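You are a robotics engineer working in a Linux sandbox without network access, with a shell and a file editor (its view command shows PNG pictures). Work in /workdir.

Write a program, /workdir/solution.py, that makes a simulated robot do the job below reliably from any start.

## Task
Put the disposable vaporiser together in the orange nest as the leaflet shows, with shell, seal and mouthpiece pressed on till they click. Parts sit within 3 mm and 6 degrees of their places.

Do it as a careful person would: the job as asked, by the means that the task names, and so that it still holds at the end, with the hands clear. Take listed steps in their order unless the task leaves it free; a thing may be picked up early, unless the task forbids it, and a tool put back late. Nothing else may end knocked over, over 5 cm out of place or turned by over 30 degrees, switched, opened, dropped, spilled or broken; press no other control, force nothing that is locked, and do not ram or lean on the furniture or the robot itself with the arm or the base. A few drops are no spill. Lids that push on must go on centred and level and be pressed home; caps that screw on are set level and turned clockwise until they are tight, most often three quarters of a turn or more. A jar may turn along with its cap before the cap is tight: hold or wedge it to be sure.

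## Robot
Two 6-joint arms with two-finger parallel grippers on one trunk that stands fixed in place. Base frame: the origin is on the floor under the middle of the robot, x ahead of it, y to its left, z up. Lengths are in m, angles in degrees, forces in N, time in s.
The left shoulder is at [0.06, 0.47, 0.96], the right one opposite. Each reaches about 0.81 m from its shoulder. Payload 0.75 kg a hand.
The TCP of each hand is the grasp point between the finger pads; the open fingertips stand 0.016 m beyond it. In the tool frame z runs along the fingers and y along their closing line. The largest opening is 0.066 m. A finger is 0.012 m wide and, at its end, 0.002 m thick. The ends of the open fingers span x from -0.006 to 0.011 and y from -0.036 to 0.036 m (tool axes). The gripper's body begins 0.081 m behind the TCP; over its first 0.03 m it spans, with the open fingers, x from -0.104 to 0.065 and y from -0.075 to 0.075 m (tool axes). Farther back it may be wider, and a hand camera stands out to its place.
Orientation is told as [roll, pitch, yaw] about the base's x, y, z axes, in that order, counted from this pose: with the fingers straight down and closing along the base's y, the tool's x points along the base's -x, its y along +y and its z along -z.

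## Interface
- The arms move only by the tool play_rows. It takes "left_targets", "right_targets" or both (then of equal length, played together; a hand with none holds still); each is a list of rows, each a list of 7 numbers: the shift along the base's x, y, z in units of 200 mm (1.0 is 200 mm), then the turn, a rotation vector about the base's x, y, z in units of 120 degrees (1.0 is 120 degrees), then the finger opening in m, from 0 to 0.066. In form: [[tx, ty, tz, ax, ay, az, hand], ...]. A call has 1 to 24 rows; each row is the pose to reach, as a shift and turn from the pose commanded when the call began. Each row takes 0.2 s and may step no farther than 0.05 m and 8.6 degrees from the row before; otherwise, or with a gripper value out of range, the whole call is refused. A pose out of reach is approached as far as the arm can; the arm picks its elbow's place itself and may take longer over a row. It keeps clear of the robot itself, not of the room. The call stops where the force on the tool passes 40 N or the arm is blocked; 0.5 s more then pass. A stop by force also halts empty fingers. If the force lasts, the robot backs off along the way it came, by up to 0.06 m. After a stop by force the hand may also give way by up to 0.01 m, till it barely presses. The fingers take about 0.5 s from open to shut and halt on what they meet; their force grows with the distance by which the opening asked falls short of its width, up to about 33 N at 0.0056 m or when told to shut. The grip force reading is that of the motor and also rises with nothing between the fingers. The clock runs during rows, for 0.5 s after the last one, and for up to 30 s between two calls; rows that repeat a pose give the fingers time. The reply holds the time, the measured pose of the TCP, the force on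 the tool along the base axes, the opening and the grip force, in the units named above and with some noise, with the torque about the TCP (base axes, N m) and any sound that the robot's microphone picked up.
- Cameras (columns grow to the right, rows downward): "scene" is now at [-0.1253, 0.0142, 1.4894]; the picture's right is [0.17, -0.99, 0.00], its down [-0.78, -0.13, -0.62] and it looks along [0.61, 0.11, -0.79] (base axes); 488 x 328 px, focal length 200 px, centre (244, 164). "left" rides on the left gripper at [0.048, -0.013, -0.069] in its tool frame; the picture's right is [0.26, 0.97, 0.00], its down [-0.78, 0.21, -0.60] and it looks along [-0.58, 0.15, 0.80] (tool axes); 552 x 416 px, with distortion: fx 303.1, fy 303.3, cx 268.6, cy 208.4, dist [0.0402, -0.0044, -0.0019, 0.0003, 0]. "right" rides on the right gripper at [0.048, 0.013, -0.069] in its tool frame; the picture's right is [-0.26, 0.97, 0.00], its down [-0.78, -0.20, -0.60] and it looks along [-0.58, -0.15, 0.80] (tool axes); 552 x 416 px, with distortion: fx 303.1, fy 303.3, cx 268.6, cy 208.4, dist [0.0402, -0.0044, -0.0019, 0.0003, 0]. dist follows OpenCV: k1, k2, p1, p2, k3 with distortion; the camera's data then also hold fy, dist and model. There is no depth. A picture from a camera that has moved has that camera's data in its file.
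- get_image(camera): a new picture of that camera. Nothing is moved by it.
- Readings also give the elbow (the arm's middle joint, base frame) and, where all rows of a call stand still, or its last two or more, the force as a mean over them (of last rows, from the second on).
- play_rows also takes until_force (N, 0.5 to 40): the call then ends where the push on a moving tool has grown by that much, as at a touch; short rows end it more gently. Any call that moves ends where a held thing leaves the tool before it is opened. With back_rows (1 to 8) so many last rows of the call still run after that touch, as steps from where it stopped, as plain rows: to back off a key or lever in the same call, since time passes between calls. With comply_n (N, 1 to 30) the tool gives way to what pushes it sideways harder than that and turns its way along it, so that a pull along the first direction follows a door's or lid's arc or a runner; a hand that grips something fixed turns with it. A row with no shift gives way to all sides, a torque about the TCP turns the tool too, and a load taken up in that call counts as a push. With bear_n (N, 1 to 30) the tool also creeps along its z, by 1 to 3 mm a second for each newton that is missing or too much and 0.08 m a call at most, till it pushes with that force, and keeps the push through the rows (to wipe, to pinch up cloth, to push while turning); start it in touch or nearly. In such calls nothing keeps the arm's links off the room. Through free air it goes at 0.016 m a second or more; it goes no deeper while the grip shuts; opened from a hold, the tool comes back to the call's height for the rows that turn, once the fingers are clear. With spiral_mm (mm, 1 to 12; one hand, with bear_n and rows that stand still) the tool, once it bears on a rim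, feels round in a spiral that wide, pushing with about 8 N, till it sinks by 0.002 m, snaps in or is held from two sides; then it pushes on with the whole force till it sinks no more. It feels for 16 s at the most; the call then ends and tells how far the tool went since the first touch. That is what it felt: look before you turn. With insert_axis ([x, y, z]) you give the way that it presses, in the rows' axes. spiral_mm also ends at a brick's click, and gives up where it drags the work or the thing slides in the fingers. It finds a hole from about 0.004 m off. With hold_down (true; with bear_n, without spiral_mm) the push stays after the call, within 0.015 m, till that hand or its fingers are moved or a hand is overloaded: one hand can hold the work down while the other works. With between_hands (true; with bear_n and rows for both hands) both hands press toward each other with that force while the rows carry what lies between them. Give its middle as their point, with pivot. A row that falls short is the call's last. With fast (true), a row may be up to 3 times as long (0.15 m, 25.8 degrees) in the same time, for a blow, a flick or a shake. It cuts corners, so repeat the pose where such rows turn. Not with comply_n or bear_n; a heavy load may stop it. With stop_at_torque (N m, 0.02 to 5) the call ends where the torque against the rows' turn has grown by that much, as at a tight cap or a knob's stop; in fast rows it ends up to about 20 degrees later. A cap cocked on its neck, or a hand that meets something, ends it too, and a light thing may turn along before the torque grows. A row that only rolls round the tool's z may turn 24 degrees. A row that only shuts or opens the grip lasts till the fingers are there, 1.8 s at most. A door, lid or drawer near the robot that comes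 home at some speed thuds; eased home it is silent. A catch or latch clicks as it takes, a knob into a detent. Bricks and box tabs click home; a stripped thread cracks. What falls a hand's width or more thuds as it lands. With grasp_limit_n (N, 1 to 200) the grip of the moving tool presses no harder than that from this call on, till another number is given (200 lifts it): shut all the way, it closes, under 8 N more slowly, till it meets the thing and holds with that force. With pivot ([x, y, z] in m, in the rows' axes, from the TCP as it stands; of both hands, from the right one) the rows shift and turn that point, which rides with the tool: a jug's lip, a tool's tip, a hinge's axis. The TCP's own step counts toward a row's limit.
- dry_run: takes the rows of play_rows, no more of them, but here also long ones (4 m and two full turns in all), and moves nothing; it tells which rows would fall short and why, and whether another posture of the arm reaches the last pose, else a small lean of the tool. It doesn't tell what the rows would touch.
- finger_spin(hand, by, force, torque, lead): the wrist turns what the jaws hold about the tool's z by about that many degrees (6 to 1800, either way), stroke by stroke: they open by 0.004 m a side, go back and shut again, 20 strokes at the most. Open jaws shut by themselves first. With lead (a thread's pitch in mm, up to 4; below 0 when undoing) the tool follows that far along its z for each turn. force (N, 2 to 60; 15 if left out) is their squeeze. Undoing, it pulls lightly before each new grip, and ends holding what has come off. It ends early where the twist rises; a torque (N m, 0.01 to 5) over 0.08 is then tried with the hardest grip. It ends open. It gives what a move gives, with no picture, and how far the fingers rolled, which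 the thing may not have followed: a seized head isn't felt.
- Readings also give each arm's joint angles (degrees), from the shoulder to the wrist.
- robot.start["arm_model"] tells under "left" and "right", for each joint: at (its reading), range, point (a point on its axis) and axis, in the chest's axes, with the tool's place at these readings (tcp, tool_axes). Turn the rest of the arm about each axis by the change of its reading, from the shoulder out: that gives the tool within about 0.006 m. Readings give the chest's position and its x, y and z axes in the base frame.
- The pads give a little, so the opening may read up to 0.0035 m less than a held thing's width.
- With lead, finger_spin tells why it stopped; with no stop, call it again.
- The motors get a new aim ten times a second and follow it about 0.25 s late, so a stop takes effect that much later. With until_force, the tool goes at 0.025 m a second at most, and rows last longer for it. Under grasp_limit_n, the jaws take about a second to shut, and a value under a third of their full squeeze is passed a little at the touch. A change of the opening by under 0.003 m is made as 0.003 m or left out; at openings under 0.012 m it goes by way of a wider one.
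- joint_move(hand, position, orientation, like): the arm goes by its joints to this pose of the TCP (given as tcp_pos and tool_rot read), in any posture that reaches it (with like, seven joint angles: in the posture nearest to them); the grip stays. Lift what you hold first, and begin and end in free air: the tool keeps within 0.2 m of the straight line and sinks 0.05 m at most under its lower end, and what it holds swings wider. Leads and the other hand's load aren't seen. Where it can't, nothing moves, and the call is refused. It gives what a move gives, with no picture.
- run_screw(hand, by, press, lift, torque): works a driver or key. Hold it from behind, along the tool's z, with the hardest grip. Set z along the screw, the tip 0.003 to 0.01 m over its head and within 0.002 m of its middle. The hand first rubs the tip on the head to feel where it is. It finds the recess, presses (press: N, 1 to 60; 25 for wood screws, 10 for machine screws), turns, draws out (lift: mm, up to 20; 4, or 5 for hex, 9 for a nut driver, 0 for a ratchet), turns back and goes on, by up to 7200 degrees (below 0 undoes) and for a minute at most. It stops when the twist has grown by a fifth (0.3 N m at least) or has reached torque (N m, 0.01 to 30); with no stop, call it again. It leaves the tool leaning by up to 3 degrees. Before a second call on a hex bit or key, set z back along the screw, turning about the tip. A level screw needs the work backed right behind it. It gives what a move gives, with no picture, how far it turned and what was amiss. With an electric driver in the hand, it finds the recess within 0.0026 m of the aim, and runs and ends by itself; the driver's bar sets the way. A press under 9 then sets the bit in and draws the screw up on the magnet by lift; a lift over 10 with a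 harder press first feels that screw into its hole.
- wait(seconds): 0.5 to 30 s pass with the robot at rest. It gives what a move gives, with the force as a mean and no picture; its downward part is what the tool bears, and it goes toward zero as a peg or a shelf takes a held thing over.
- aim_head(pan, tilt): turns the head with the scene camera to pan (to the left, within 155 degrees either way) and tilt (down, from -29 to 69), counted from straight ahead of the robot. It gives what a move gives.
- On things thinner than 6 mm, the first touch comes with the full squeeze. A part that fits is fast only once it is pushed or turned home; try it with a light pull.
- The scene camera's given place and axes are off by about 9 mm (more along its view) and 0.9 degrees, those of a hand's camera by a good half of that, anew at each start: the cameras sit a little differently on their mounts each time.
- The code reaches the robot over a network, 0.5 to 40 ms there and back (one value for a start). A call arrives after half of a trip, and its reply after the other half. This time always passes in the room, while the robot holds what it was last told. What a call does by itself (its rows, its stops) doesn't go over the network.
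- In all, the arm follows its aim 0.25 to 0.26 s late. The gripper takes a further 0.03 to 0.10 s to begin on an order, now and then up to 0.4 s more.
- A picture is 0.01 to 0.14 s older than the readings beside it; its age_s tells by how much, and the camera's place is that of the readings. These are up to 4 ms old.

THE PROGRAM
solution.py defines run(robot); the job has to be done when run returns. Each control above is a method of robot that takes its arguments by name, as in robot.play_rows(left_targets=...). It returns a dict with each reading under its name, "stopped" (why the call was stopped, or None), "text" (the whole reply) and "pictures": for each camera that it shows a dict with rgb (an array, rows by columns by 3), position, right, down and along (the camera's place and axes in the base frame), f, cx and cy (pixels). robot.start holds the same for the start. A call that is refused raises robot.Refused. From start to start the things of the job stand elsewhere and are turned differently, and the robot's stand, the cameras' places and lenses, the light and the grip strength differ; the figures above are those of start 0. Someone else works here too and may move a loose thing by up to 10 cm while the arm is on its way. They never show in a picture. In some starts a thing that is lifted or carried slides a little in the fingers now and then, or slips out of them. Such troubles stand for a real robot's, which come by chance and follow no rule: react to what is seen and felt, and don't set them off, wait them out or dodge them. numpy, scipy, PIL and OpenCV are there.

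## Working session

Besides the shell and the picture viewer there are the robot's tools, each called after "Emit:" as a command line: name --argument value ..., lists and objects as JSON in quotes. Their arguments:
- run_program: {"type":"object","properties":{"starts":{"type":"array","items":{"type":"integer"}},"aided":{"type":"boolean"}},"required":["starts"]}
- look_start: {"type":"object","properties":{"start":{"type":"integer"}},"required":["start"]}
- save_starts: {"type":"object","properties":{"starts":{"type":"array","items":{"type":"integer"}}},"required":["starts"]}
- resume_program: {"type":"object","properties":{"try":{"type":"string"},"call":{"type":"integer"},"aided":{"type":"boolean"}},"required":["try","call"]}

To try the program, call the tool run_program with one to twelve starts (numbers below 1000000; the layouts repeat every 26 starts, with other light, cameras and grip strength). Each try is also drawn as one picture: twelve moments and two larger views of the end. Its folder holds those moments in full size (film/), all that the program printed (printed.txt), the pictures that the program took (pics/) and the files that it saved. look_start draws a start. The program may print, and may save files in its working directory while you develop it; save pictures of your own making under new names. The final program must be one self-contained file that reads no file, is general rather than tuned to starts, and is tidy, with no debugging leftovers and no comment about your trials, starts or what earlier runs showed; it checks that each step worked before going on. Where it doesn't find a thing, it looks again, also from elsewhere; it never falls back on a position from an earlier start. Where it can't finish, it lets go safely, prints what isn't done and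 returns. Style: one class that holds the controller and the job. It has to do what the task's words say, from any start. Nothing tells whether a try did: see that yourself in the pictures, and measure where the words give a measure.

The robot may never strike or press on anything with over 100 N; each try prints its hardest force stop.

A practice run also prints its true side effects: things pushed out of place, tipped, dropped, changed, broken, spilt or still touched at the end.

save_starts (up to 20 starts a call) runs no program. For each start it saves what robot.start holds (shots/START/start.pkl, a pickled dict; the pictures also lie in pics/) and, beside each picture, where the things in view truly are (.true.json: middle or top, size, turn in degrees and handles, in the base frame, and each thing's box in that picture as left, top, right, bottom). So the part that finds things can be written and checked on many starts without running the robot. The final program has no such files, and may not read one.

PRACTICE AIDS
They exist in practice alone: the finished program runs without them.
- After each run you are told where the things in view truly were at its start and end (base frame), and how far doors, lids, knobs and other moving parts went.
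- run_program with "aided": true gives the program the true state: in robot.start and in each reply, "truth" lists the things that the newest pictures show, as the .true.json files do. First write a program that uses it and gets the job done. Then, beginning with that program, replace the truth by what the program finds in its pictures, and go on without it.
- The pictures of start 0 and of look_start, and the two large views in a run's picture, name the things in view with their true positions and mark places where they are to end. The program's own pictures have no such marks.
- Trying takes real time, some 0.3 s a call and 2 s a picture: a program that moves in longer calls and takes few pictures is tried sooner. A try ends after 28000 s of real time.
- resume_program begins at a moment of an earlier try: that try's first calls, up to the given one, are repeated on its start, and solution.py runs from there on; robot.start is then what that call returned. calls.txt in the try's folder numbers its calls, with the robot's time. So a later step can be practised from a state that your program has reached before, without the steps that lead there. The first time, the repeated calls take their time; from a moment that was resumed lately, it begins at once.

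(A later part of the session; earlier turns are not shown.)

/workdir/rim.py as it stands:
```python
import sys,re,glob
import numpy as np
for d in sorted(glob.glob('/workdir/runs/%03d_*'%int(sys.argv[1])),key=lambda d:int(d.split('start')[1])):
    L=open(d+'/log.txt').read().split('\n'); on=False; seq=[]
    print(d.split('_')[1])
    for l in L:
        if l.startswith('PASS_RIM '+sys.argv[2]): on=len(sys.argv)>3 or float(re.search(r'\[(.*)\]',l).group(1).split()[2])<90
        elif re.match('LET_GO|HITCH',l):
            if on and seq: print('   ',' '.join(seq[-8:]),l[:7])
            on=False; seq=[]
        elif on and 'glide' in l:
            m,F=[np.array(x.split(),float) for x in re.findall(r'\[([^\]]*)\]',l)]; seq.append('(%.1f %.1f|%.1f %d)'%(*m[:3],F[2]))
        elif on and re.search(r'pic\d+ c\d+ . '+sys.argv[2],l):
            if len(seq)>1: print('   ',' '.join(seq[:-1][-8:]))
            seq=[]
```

Emit:
run_program --starts '[2,3,6,8,14,22,23,24]' --aided true

```text
start 2: the program ran to its end; ended at 859 s after 412 calls; force stops 0; side effects: none; picture: runs/027_start2/film.png
truly, at the start (base frame, m): end cap middle [0.444, -0.048, 0.768], turned -42.0 degrees; filled core middle [0.42, 0.21, 0.806], turned -90.0 degrees; teal shell middle [0.421, -0.166, 0.772], turned 140.0 degrees; top seal middle [0.304, 0.145, 0.771], turned -20.0 degrees; mouthpiece middle [0.285, 0.024, 0.771], turned 160.0 degrees; belt stop key middle [0.54, -0.085, 0.825], slid to -0.0 (shut 0.0, open 0.005); counter zero key middle [0.54, -0.148, 0.825], slid to -0.0 (shut 0.0, open 0.005); emergency stop middle [0.533, -0.225, 0.843], slid to -0.0 (shut 0.0, open 0.009); belt start key middle [0.54, -0.022, 0.825], slid to -0.0 (shut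 0.0, open 0.005); reject bin middle [0.61, 0.15, 0.802], turned -90.0 degrees
truly, at the end (base frame, m): end cap middle [0.43, 0.08, 0.774], turned 90.0 degrees; teal shell middle [0.43, 0.08, 0.811], turned 90.0 degrees; mouthpiece middle [0.43, 0.08, 0.868], turned 90.0 degrees; test key middle [0.519, -0.397, 0.81], slid to -0.0 (shut 0.0, open 0.005); tester power switch middle [0.573, -0.397, 0.81], turned to 90.0 degrees (shut 0.0, open 90.0); emergency stop middle [0.533, -0.225, 0.843], slid to -0.0 (shut 0.0, open 0.009); counter zero key middle [0.54, -0.148, 0.825], slid to -0.0 (shut 0.0, open 0.005); top third parts cabinet drawer middle [0.725, 0.421, 0.929], slid to 0.0 (shut 0.0, open 0.125); call lamp switch middle [0.648, -0.25, 0.825], turned to 0.0 degrees (shut 0.0, open 90.0); top right parts cabinet drawer middle [0.725, 0.324, 0.929], slid to 0.0 (shut 0.0, open 0.125)
truly, parts that move: belt stop key slides from 0 (shut) to 5 (open) mm: -0 at the start, -0 to -0 on the way, -0 at the end; counter zero key slides from 0 (shut) to 5 (open) mm: -0 at the start, -0 to -0 on the way, -0 at the end; emergency stop slides from 0 (shut) to 9 (open) mm: -0 at the start, -0 to -0 on the way, -0 at the end; belt start key slides from 0 (shut) to 5 (open) mm: -0 at the start, -0 to -0 on the way, -0 at the end; top third parts cabinet drawer slides from 0 (shut) to 125 (open) mm: 0 at the start, 0 to 0 on the way, 0 at the end; tester power switch turns from 0 (shut) to 90 (open) degrees: 90 at the start, 90 to 90 on the way, 90 at the end; call lamp switch turns from 0 (shut) to 90 (open) degrees: 0 at the start, 0 to 0 on the way, 0 at the end; test key slides from 0 (shut) to 5 (open) mm: -0 at the start, -0 to -0 on the way, -0 at the end
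HITCH c75 pic27 the end cap is not where it was
The vaporiser is put together.

start 3: the program ran to its end; ended at 769 s after 384 calls; force stops 0; side effects: none; picture: runs/027_start3/film.png
truly, at the start (base frame, m): end cap middle [0.299, 0.034, 0.768], turned 73.0 degrees; filled core middle [0.42, 0.21, 0.806], turned -90.0 degrees; teal shell middle [0.439, -0.101, 0.772], turned 48.0 degrees; top seal middle [0.324, 0.141, 0.771], turned -108.0 degrees; mouthpiece middle [0.346, -0.131, 0.771], turned -15.0 degrees; belt stop key middle [0.54, -0.085, 0.825], slid to -0.0 (shut 0.0, open 0.005); counter zero key middle [0.54, -0.148, 0.825], slid to -0.0 (shut 0.0, open 0.005); belt start key middle [0.54, -0.022, 0.825], slid to -0.0 (shut 0.0, open 0.005); emergency stop middle [0.533, -0.225, 0.843], slid to -0.0 (shut 0.0, open 0.009); reject bin middle [0.61, 0.15, 0.802], turned -90.0 degrees; top right parts cabinet drawer middle [0.725, 0.324, 0.929], slid to 0.0 (shut 0.0, open 0.125); belt speed dial middle [0.648, -0.098, 0.825], turned to 70.0 degrees (shut 0.0, open 140.0); main switch of the belt middle [0.648, -0.022, 0.825], turned to 90.0 degrees (shut 0.0, open 90.0); bench lamp switch middle [0.648, -0.174, 0.825], turned to 90.0 degrees (shut 0.0, open 90.0); middle right parts cabinet drawer middle [0.725, 0.324, 0.858], slid to 0.0 (shut 0.0, open 0.125); top third parts cabinet drawer middle [0.725, 0.421, 0.929], slid to 0.0 (shut 0.0, open 0.125)
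truly, at the end (base frame, m): end cap middle [0.43, 0.08, 0.774], turned 90.0 degrees; teal shell middle [0.43, 0.08, 0.811], turned 90.0 degrees; mouthpiece middle [0.43, 0.08, 0.868], turned 90.0 degrees; test key middle [0.519, -0.397, 0.81], slid to -0.0 (shut 0.0, open 0.005); tester power switch middle [0.573, -0.397, 0.81], turned to 90.0 degrees (shut 0.0, open 90.0); emergency stop middle [0.533, -0.225, 0.843], slid to -0.0 (shut 0.0, open 0.009); top third parts cabinet drawer middle [0.725, 0.421, 0.929], slid to 0.0 (shut 0.0, open 0.125); call lamp switch middle [0.648, -0.25, 0.825], turned to 0.0 degrees (shut 0.0, open 90.0); top second parts cabinet drawer middle [0.725, 0.519, 0.929], slid to 0.0 (shut 0.0, open 0.125)
truly, parts that move: belt stop key slides from 0 (shut) to 5 (open) mm: -0 at the start, -0 to -0 on the way, -0 at the end; counter zero key slides from 0 (shut) to 5 (open) mm: -0 at the start, -0 to -0 on the way, -0 at the end; belt start key slides from 0 (shut) to 5 (open) mm: -0 at the start, -0 to -0 on the way, -0 at the end; emergency stop slides from 0 (shut) to 9 (open) mm: -0 at the start, -0 to -0 on the way, -0 at the end; top right parts cabinet drawer slides from 0 (shut) to 125 (open) mm: 0 at the start, 0 to 0 on the way, 0 at the end; belt speed dial turns from 0 (shut) to 140 (open) degrees: 70 at the start, 70 to 70 on the way, 70 at the end; main switch of the belt turns from 0 (shut) to 90 (open) degrees: 90 at the start, 90 to 90 on the way, 90 at the end; bench lamp switch turns from 0 (shut) to 90 (open) degrees: 90 at the start, 90 to 90 on the way, 90 at the end
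The vaporiser is put together.

start 6: the program ran to its end; ended at 818 s after 399 calls; force stops 0; side effects: none; picture: runs/027_start6/film.png
truly, at the start (base frame, m): end cap middle [0.461, 0.007, 0.768], turned -151.0 degrees; filled core middle [0.42, 0.21, 0.806], turned -90.0 degrees; teal shell middle [0.428, -0.101, 0.772], turned -136.0 degrees; top seal middle [0.285, -0.219, 0.771], turned 44.0 degrees; mouthpiece middle [0.318, 0.147, 0.771], turned 79.0 degrees; emergency stop middle [0.533, -0.225, 0.843], slid to -0.0 (shut 0.0, open 0.009); counter zero key middle [0.54, -0.148, 0.825], slid to -0.0 (shut 0.0, open 0.005); belt stop key middle [0.54, -0.085, 0.825], slid to -0.0 (shut 0.0, open 0.005); reject bin middle [0.61, 0.15, 0.802], turned -90.0 degrees; top right parts cabinet drawer middle [0.725, 0.324, 0.929], slid to 0.0 (shut 0.0, open 0.125); bench lamp switch middle [0.648, -0.174, 0.825], turned to 90.0 degrees (shut 0.0, open 90.0); belt speed dial middle [0.648, -0.098, 0.825], turned to 70.0 degrees (shut 0.0, open 140.0); call lamp switch middle [0.648, -0.25, 0.825], turned to 0.0 degrees (shut 0.0, open 90.0); main switch of the belt middle [0.648, -0.022, 0.825], turned to 90.0 degrees (shut 0.0, open 90.0); middle right parts cabinet drawer middle [0.725, 0.324, 0.858], slid to 0.0 (shut 0.0, open 0.125); tester power switch middle [0.573, -0.397, 0.81], turned to 90.0 degrees (shut 0.0, open 90.0)
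truly, at the end (base frame, m): end cap middle [0.43, 0.08, 0.774], turned -90.0 degrees; teal shell middle [0.43, 0.08, 0.811], turned 90.0 degrees; mouthpiece middle [0.43, 0.08, 0.868], turned 90.0 degrees; tester power switch middle [0.573, -0.397, 0.81], turned to 90.0 degrees (shut 0.0, open 90.0); emergency stop middle [0.533, -0.225, 0.843], slid to -0.0 (shut 0.0, open 0.009); top third parts cabinet drawer middle [0.725, 0.421, 0.929], slid to 0.0 (shut 0.0, open 0.125); call lamp switch middle [0.648, -0.25, 0.825], turned to 0.0 degrees (shut 0.0, open 90.0); top right parts cabinet drawer middle [0.725, 0.324, 0.929], slid to 0.0 (shut 0.0, open 0.125); top second parts cabinet drawer middle [0.725, 0.519, 0.929], slid to 0.0 (shut 0.0, open 0.125)
truly, parts that move: emergency stop slides from 0 (shut) to 9 (open) mm: -0 at the start, -0 to -0 on the way, -0 at the end; counter zero key slides from 0 (shut) to 5 (open) mm: -0 at the start, -0 to -0 on the way, -0 at the end; belt stop key slides from 0 (shut) to 5 (open) mm: -0 at the start, -0 to -0 on the way, -0 at the end; top right parts cabinet drawer slides from 0 (shut) to 125 (open) mm: 0 at the start, 0 to 0 on the way, 0 at the end; bench lamp switch turns from 0 (shut) to 90 (open) degrees: 90 at the start, 90 to 90 on the way, 90 at the end; belt speed dial turns from 0 (shut) to 140 (open) degrees: 70 at the start, 70 to 70 on the way, 70 at the end; call lamp switch turns from 0 (shut) to 90 (open) degrees: 0 at the start, 0 to 0 on the way, 0 at the end; main switch of the belt turns from 0 (shut) to 90 (open) degrees: 90 at the start, 90 to 90 on the way, 90 at the end
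The vaporiser is put together.

start 8: the program ran to its end; ended at 818 s after 393 calls; force stops 0; side effects: none; picture: runs/027_start8/film.png
truly, at the start (base frame, m): end cap middle [0.249, 0.029, 0.768], turned -88.0 degrees; filled core middle [0.42, 0.21, 0.806], turned -90.0 degrees; teal shell middle [0.343, 0.11, 0.772], turned -43.0 degrees; top seal middle [0.401, -0.114, 0.771], turned -139.0 degrees; mouthpiece middle [0.359, -0.023, 0.771], turned -53.0 degrees; belt stop key middle [0.54, -0.085, 0.825], slid to -0.0 (shut 0.0, open 0.005); belt start key middle [0.54, -0.022, 0.825], slid to -0.0 (shut 0.0, open 0.005); counter zero key middle [0.54, -0.148, 0.825], slid to -0.0 (shut 0.0, open 0.005); emergency stop middle [0.533, -0.225, 0.843], slid to -0.0 (shut 0.0, open 0.009); belt speed dial middle [0.648, -0.098, 0.825], turned to 70.0 degrees (shut 0.0, open 140.0); main switch of the belt middle [0.648, -0.022, 0.825], turned to 90.0 degrees (shut 0.0, open 90.0); bench lamp switch middle [0.648, -0.174, 0.825], turned to 90.0 degrees (shut 0.0, open 90.0); call lamp switch middle [0.648, -0.25, 0.825], turned to 0.0 degrees (shut 0.0, open 90.0); reject bin middle [0.61, 0.15, 0.802], turned -90.0 degrees; tester power switch middle [0.573, -0.397, 0.81], turned to 90.0 degrees (shut 0.0, open 90.0)
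truly, at the end (base frame, m): end cap middle [0.43, 0.08, 0.774], turned -90.0 degrees; teal shell middle [0.43, 0.08, 0.811], turned 90.0 degrees; mouthpiece middle [0.43, 0.08, 0.868], turned 90.0 degrees; test key middle [0.519, -0.397, 0.81], slid to -0.0 (shut 0.0, open 0.005); tester power switch middle [0.573, -0.397, 0.81], turned to 90.0 degrees (shut 0.0, open 90.0); emergency stop middle [0.533, -0.225, 0.843], slid to -0.0 (shut 0.0, open 0.009); top third parts cabinet drawer middle [0.725, 0.421, 0.929], slid to 0.0 (shut 0.0, open 0.125); call lamp switch middle [0.648, -0.25, 0.825], turned to 0.0 degrees (shut 0.0, open 90.0)
truly, parts that move: belt stop key slides from 0 (shut) to 5 (open) mm: -0 at the start, -0 to -0 on the way, -0 at the end; belt start key slides from 0 (shut) to 5 (open) mm: -0 at the start, -0 to -0 on the way, -0 at the end; counter zero key slides from 0 (shut) to 5 (open) mm: -0 at the start, -0 to -0 on the way, -0 at the end; emergency stop slides from 0 (shut) to 9 (open) mm: -0 at the start, -0 to -0 on the way, -0 at the end; belt speed dial turns from 0 (shut) to 140 (open) degrees: 70 at the start, 70 to 70 on the way, 70 at the end; main switch of the belt turns from 0 (shut) to 90 (open) degrees: 90 at the start, 90 to 90 on the way, 90 at the end; bench lamp switch turns from 0 (shut) to 90 (open) degrees: 90 at the start, 90 to 90 on the way, 90 at the end; call lamp switch turns from 0 (shut) to 90 (open) degrees: 0 at the start, 0 to 0 on the way, 0 at the end
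The vaporiser is put together.

start 14: the program ran to its end; ended at 784 s after 376 calls; force stops 0; side effects: none; picture: runs/027_start14/film.png
truly, at the start (base frame, m): end cap middle [0.355, 0.026, 0.768], turned -130.0 degrees; filled core middle [0.42, 0.26, 0.806], turned -90.0 degrees; teal shell middle [0.45, -0.091, 0.772], turned -179.0 degrees; top seal middle [0.347, 0.116, 0.771], turned 99.0 degrees; mouthpiece middle [0.356, -0.058, 0.771], turned -33.0 degrees; emergency stop middle [0.533, -0.175, 0.843], slid to -0.0 (shut 0.0, open 0.009); counter zero key middle [0.54, -0.098, 0.825], slid to -0.0 (shut 0.0, open 0.005); belt stop key middle [0.54, -0.035, 0.825], slid to -0.0 (shut 0.0, open 0.005); belt start key middle [0.54, 0.028, 0.825], slid to -0.0 (shut 0.0, open 0.005); reject bin middle [0.61, 0.2, 0.802], turned -90.0 degrees; bench lamp switch middle [0.648, -0.124, 0.825], turned to 90.0 degrees (shut 0.0, open 90.0); belt speed dial middle [0.648, -0.048, 0.825], turned to 70.0 degrees (shut 0.0, open 140.0); test key middle [0.519, -0.347, 0.81], slid to -0.0 (shut 0.0, open 0.005); call lamp switch middle [0.648, -0.2, 0.825], turned to 0.0 degrees (shut 0.0, open 90.0); main switch of the belt middle [0.648, 0.028, 0.825], turned to 90.0 degrees (shut 0.0, open 90.0); top right parts cabinet drawer middle [0.725, 0.374, 0.929], slid to 0.0 (shut 0.0, open 0.125)
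truly, at the end (base frame, m): end cap middle [0.43, 0.13, 0.774], turned -90.0 degrees; teal shell middle [0.43, 0.13, 0.811], turned 90.0 degrees; mouthpiece middle [0.43, 0.13, 0.868], turned 89.0 degrees; test key middle [0.519, -0.347, 0.81], slid to -0.0 (shut 0.0, open 0.005); tester power switch middle [0.573, -0.347, 0.81], turned to 90.0 degrees (shut 0.0, open 90.0); emergency stop middle [0.533, -0.175, 0.843], slid to -0.0 (shut 0.0, open 0.009); top right parts cabinet drawer middle [0.725, 0.374, 0.929], slid to 0.0 (shut 0.0, open 0.125); top third parts cabinet drawer middle [0.725, 0.471, 0.929], slid to 0.0 (shut 0.0, open 0.125); reject bin middle [0.61, 0.2, 0.802], turned -90.0 degrees
truly, parts that move: emergency stop slides from 0 (shut) to 9 (open) mm: -0 at the start, -0 to -0 on the way, -0 at the end; counter zero key slides from 0 (shut) to 5 (open) mm: -0 at the start, -0 to -0 on the way, -0 at the end; belt stop key slides from 0 (shut) to 5 (open) mm: -0 at the start, -0 to -0 on the way, -0 at the end; belt start key slides from 0 (shut) to 5 (open) mm: -0 at the start, -0 to -0 on the way, -0 at the end; bench lamp switch turns from 0 (shut) to 90 (open) degrees: 90 at the start, 90 to 90 on the way, 90 at the end; belt speed dial turns from 0 (shut) to 140 (open) degrees: 70 at the start, 70 to 70 on the way, 70 at the end; test key slides from 0 (shut) to 5 (open) mm: -0 at the start, -0 to -0 on the way, -0 at the end; call lamp switch turns from 0 (shut) to 90 (open) degrees: 0 at the start, 0 to 0 on the way, 0 at the end
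HITCH c154 pic43 the shell is not where it was
The vaporiser is put together.

start 22: the program ran to its end; ended at 814 s after 384 calls; force stops 0; side effects: none; picture: runs/027_start22/film.png
truly, at the start (base frame, m): end cap middle [0.483, -0.134, 0.768], turned -119.0 degrees; filled core middle [0.47, 0.16, 0.806], turned -90.0 degrees; teal shell middle [0.376, -0.084, 0.772], turned 95.0 degrees; top seal middle [0.385, 0.005, 0.771], turned -97.0 degrees; mouthpiece middle [0.475, -0.063, 0.771], turned -83.0 degrees; emergency stop middle [0.583, -0.275, 0.843], slid to -0.0 (shut 0.0, open 0.009); counter zero key middle [0.59, -0.198, 0.825], slid to -0.0 (shut 0.0, open 0.005); belt stop key middle [0.59, -0.135, 0.825], slid to -0.0 (shut 0.0, open 0.005); bench lamp switch middle [0.698, -0.224, 0.825], turned to 90.0 degrees (shut 0.0, open 90.0); test key middle [0.569, -0.447, 0.81], slid to -0.0 (shut 0.0, open 0.005); belt speed dial middle [0.698, -0.148, 0.825], turned to 70.0 degrees (shut 0.0, open 140.0); call lamp switch middle [0.698, -0.3, 0.825], turned to 0.0 degrees (shut 0.0, open 90.0); main switch of the belt middle [0.698, -0.072, 0.825], turned to 90.0 degrees (shut 0.0, open 90.0); tester power switch middle [0.623, -0.447, 0.81], turned to 90.0 degrees (shut 0.0, open 90.0); reject bin middle [0.66, 0.1, 0.802], turned -90.0 degrees
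truly, at the end (base frame, m): end cap middle [0.48, 0.03, 0.774], turned -89.0 degrees; teal shell middle [0.48, 0.03, 0.811], turned 90.0 degrees; mouthpiece middle [0.48, 0.03, 0.868], turned 90.0 degrees; test key middle [0.569, -0.447, 0.81], slid to -0.0 (shut 0.0, open 0.005); emergency stop middle [0.583, -0.275, 0.843], slid to -0.0 (shut 0.0, open 0.009); tester power switch middle [0.623, -0.447, 0.81], turned to 90.0 degrees (shut 0.0, open 90.0)
truly, parts that move: emergency stop slides from 0 (shut) to 9 (open) mm: -0 at the start, -0 to -0 on the way, -0 at the end; counter zero key slides from 0 (shut) to 5 (open) mm: -0 at the start, -0 to -0 on the way, -0 at the end; belt stop key slides from 0 (shut) to 5 (open) mm: -0 at the start, -0 to -0 on the way, -0 at the end; bench lamp switch turns from 0 (shut) to 90 (open) degrees: 90 at the start, 90 to 90 on the way, 90 at the end; test key slides from 0 (shut) to 5 (open) mm: -0 at the start, -0 to -0 on the way, -0 at the end; belt speed dial turns from 0 (shut) to 140 (open) degrees: 70 at the start, 70 to 70 on the way, 70 at the end; call lamp switch turns from 0 (shut) to 90 (open) degrees: 0 at the start, 0 to 0 on the way, 0 at the end; main switch of the belt turns from 0 (shut) to 90 (open) degrees: 90 at the start, 90 to 90 on the way, 90 at the end
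HITCH c195 pic53 the shell is not where it was
The vaporiser is put together.

start 23: the program ran to its end; ended at 860 s after 417 calls; force stops 0; side effects: none; picture: runs/027_start23/film.png
truly, at the start (base frame, m): end cap middle [0.363, 0.03, 0.768], turned 167.0 degrees; filled core middle [0.42, 0.21, 0.806], turned -90.0 degrees; teal shell middle [0.33, -0.145, 0.772], turned 101.0 degrees; top seal middle [0.351, 0.203, 0.771], turned 63.0 degrees; mouthpiece middle [0.297, -0.042, 0.771], turned -22.0 degrees; belt stop key middle [0.54, -0.085, 0.825], slid to -0.0 (shut 0.0, open 0.005); belt start key middle [0.54, -0.022, 0.825], slid to -0.0 (shut 0.0, open 0.005); counter zero key middle [0.54, -0.148, 0.825], slid to -0.0 (shut 0.0, open 0.005); emergency stop middle [0.533, -0.225, 0.843], slid to -0.0 (shut 0.0, open 0.009); belt speed dial middle [0.648, -0.098, 0.825], turned to 70.0 degrees (shut 0.0, open 140.0); main switch of the belt middle [0.648, -0.022, 0.825], turned to 90.0 degrees (shut 0.0, open 90.0); bench lamp switch middle [0.648, -0.174, 0.825], turned to 90.0 degrees (shut 0.0, open 90.0); reject bin middle [0.61, 0.15, 0.802], turned -90.0 degrees; call lamp switch middle [0.648, -0.25, 0.825], turned to 0.0 degrees (shut 0.0, open 90.0); top right parts cabinet drawer middle [0.725, 0.324, 0.929], slid to 0.0 (shut 0.0, open 0.125); test key middle [0.519, -0.397, 0.81], slid to -0.0 (shut 0.0, open 0.005)
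truly, at the end (base frame, m): end cap middle [0.43, 0.08, 0.774], turned 90.0 degrees; teal shell middle [0.43, 0.08, 0.811], turned 90.0 degrees; mouthpiece middle [0.43, 0.08, 0.868], turned 90.0 degrees; test key middle [0.519, -0.397, 0.81], slid to -0.0 (shut 0.0, open 0.005); tester power switch middle [0.573, -0.397, 0.81], turned to 90.0 degrees (shut 0.0, open 90.0); emergency stop middle [0.533, -0.225, 0.843], slid to -0.0 (shut 0.0, open 0.009); top third parts cabinet drawer middle [0.725, 0.421, 0.929], slid to 0.0 (shut 0.0, open 0.125); call lamp switch middle [0.648, -0.25, 0.825], turned to 0.0 degrees (shut 0.0, open 90.0)
truly, parts that move: belt stop key slides from 0 (shut) to 5 (open) mm: -0 at the start, -0 to -0 on the way, -0 at the end; belt start key slides from 0 (shut) to 5 (open) mm: -0 at the start, -0 to -0 on the way, -0 at the end; counter zero key slides from 0 (shut) to 5 (open) mm: -0 at the start, -0 to -0 on the way, -0 at the end; emergency stop slides from 0 (shut) to 9 (open) mm: -0 at the start, -0 to -0 on the way, -0 at the end; belt speed dial turns from 0 (shut) to 140 (open) degrees: 70 at the start, 70 to 70 on the way, 70 at the end; main switch of the belt turns from 0 (shut) to 90 (open) degrees: 90 at the start, 90 to 90 on the way, 90 at the end; bench lamp switch turns from 0 (shut) to 90 (open) degrees: 90 at the start, 90 to 90 on the way, 90 at the end; call lamp switch turns from 0 (shut) to 90 (open) degrees: 0 at the start, 0 to 0 on the way, 0 at the end
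  [c267 play_rows] stopped in row 23 (left hand): the held thing left the tool; the commanded pose is now the measured one
HITCH c267 pic64 the left arm was stopped
The vaporiser is put together.

start 24: the program ran to its end; ended at 879 s after 429 calls; force stops 0; side effects: none; picture: runs/027_start24/film.png
truly, at the start (base frame, m): end cap middle [0.476, 0.182, 0.768], turned 88.0 degrees; filled core middle [0.42, 0.21, 0.806], turned -90.0 degrees; teal shell middle [0.305, 0.111, 0.772], turned -146.0 degrees; top seal middle [0.278, 0.288, 0.771], turned 2.0 degrees; mouthpiece middle [0.364, -0.13, 0.771], turned -155.0 degrees; belt start key middle [0.54, -0.022, 0.825], slid to -0.0 (shut 0.0, open 0.005); belt stop key middle [0.54, -0.085, 0.825], slid to -0.0 (shut 0.0, open 0.005); reject bin middle [0.61, 0.15, 0.802], turned -90.0 degrees; counter zero key middle [0.54, -0.148, 0.825], slid to -0.0 (shut 0.0, open 0.005); top right parts cabinet drawer middle [0.725, 0.324, 0.929], slid to 0.0 (shut 0.0, open 0.125); emergency stop middle [0.533, -0.225, 0.843], slid to -0.0 (shut 0.0, open 0.009); middle right parts cabinet drawer middle [0.725, 0.324, 0.858], slid to 0.0 (shut 0.0, open 0.125); top third parts cabinet drawer middle [0.725, 0.421, 0.929], slid to 0.0 (shut 0.0, open 0.125); middle third parts cabinet drawer middle [0.725, 0.421, 0.858], slid to 0.0 (shut 0.0, open 0.125); main switch of the belt middle [0.648, -0.022, 0.825], turned to 90.0 degrees (shut 0.0, open 90.0); belt speed dial middle [0.648, -0.098, 0.825], turned to 70.0 degrees (shut 0.0, open 140.0)
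truly, at the end (base frame, m): end cap middle [0.43, 0.08, 0.774], turned -90.0 degrees; teal shell middle [0.43, 0.08, 0.811], turned 90.0 degrees; mouthpiece middle [0.43, 0.08, 0.868], turned 89.0 degrees; test key middle [0.519, -0.397, 0.81], slid to -0.0 (shut 0.0, open 0.005); tester power switch middle [0.573, -0.397, 0.81], turned to 90.0 degrees (shut 0.0, open 90.0); emergency stop middle [0.533, -0.225, 0.843], slid to -0.0 (shut 0.0, open 0.009); top third parts cabinet drawer middle [0.725, 0.421, 0.929], slid to 0.0 (shut 0.0, open 0.125); call lamp switch middle [0.648, -0.25, 0.825], turned to 0.0 degrees (shut 0.0, open 90.0); top second parts cabinet drawer middle [0.725, 0.518, 0.929], slid to 0.0 (shut 0.0, open 0.125); top right parts cabinet drawer middle [0.725, 0.324, 0.929], slid to 0.0 (shut 0.0, open 0.125)
truly, parts that move: belt start key slides from 0 (shut) to 5 (open) mm: -0 at the start, -0 to -0 on the way, -0 at the end; belt stop key slides from 0 (shut) to 5 (open) mm: -0 at the start, -0 to -0 on the way, -0 at the end; counter zero key slides from 0 (shut) to 5 (open) mm: -0 at the start, -0 to -0 on the way, -0 at the end; top right parts cabinet drawer slides from 0 (shut) to 125 (open) mm: 0 at the start, 0 to 0 on the way, 0 at the end; emergency stop slides from 0 (shut) to 9 (open) mm: -0 at the start, -0 to -0 on the way, -0 at the end; middle right parts cabinet drawer slides from 0 (shut) to 125 (open) mm: 0 at the start, 0 to 0 on the way, 0 at the end; top third parts cabinet drawer slides from 0 (shut) to 125 (open) mm: 0 at the start, 0 to 0 on the way, 0 at the end; middle third parts cabinet drawer slides from 0 (shut) to 125 (open) mm: 0 at the start, 0 to 0 on the way, 0 at the end
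HITCH c97 pic33 the end cap has slid in the fingers
HITCH c147 pic44 the end cap is not where it was
The vaporiser is put together.
```

```bash
cd /workdir; export OMP_NUM_THREADS=1 OPENBLAS_NUM_THREADS=1; python sm.py 27; python rim.py 27 shell; cat mode.txt; wc -l vape.py
```

```text
  2 s |endc:s.TxHs.T....I.(.L*T*...I.(.L. |core:.T....I.(.L. |shel:s.T....d.Ls.T....I!.(!.(.oL.P..<snap>. |seal:s.T!.!.!..I.(.L.P..<snap>. |mout:s.T....I*(.oL.P..<snap>. maxF14
  3 s |endc:s.T!....I.(.L. |core:.T....I.(.L. |shel:s.T....d*Ls.T....I.(.(.L.P..<snap>. |seal:s.T....I.(.L.P..<snap>. |mout:s.T....d.Ls.T....I.(.L.P*.<snap>. maxF12
  6 s |endc:s.T..!..d.Ls.T*...I.(.L. |core:.T....I.(.L. |shel:s.T....I.(.(.L.P..<snap>. |seal:s.T....d!.Ls.T!.!..!.I.(.L.P..<snap>. |mout:s.T....d.Ls.T....I.(.L.P..<snap>. maxF12
  8 s |endc:s.T....I.(.L. |core:.T....I.(.L. |shel:s.T....d!.Ls.T....I.(.(.oOoL.P..<snap>. |seal:s.T....d.Ls.T....I.(.L.P..<snap>. |mout:s.T....d.Ls.T....I.(.L.P..<snap>. maxF8
 14 s |endc:s.T....I.(.L. |core:.T....I.(.L. |shel:s.TxHs.T....I.(.(.L.P..<snap>. |seal:s.T....I.(.L.P..<snap>. |mout:s.T....d*Ls.T....I.(.L.P..<snap>. maxF14
 22 s |endc:s.T....d!.Ls!.T....I*(.L. |core:.T....I.(.oL. |shel:s.T....d.Ls.TxHs.T....I.(.(.L.P..<snap>. |seal:s.T.!.!..I.(.L.P..<snap>. |mout:s.T....I.(.L.P..<snap>. maxF11
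 23 s |endc:s.T....I*(.L. |core:.T....I.(.L. |shel:s.T....d.Ls.T....I*(.(.oOL.P..<snap>. |seal:s.T....I<drop>H |shel:. |seal:s.T.!.!..I.(.L.P..<snap>. |mout:s.T....d*Ls.T...*I.(.L.P..<snap>. maxF10
 24 s |endc:s.T....d*Hd.Ls.T....I.(.L*T*H. |core:.T....I.(.L. |shel:s.T....d!.Ls.T....I.(.(.ooOL.P..<snap>. |seal:s.T....I.(.L.P..<snap>. |mout:s.T....d.Ls.T....I*(.L.P..<snap>. maxF12
start2
    (0.6 -0.9|0.3 -3) (0.4 0.1|2.5 2) (0.7 1.0|0.8 2) (0.8 0.3|3.9 6) (1.1 0.3|0.5 -3) (1.2 0.6|1.2 3) (1.4 0.6|2.0 4) (1.1 0.3|4.0 7) LET_GO 
start3
    (0.4 0.0|-0.8 1) (0.6 0.4|0.5 2) (0.4 0.5|0.3 3) (0.3 0.8|0.5 1) (0.1 0.8|0.2 1) (0.2 0.7|1.1 4) (0.4 0.3|3.8 10) LET_GO 
start6
    (-0.1 0.8|-1.2 -3) (0.3 0.1|-0.7 -3) (0.3 0.5|-0.8 2) (0.1 0.8|0.1 3) (0.5 0.3|1.5 4) (0.1 0.2|0.6 3) (0.4 0.1|1.1 5) (0.5 -0.0|3.9 8) LET_GO 
start8
    (0.2 -0.5|2.6 4) (0.4 -0.4|5.3 8) (1.1 -0.2|5.2 -1) (2.7 0.1|2.0 -4) (2.1 0.7|3.2 3) (2.2 0.9|5.5 3) (2.5 0.3|2.5 -3) (1.9 0.3|4.7 6) LET_GO 
start14
    (-0.4 0.0|-0.4 -4) (0.4 0.0|-0.9 2) (0.0 0.8|-1.7 2) (0.2 0.2|-0.0 2) (0.1 0.3|-1.7 2) (0.2 -0.1|1.1 6) (0.7 -0.1|3.8 9) LET_GO 
start22
    (0.8 -0.8|0.6 -4) (-0.1 -0.2|-0.7 1) (0.2 0.4|0.5 2) (-0.5 -0.2|-0.8 2) (-0.5 0.5|-0.4 2) (0.1 0.1|2.1 4) (-0.2 0.0|0.7 3) (0.1 0.4|3.5 6) LET_GO 
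start23
    (1.2 -0.4|-0.7 2) (1.0 -0.5|1.8 5) (1.0 -0.5|4.8 9) (1.1 -0.2|4.4 2) (1.8 0.8|-0.0 -4) (1.7 0.9|0.7 3) (1.8 1.0|1.6 3) (1.8 0.2|3.9 8) LET_GO 
start24
    (1.1 -0.4|1.9 9) (1.0 -0.2|2.1 -2) (1.0 -0.1|4.7 8) (1.6 -0.4|5.4 -1) (0.5 0.9|-0.9 -3) (0.3 0.6|0.4 3) (0.5 0.3|1.7 4) (0.9 0.2|4.4 10) LET_GO 
dev
1400 vape.py
```

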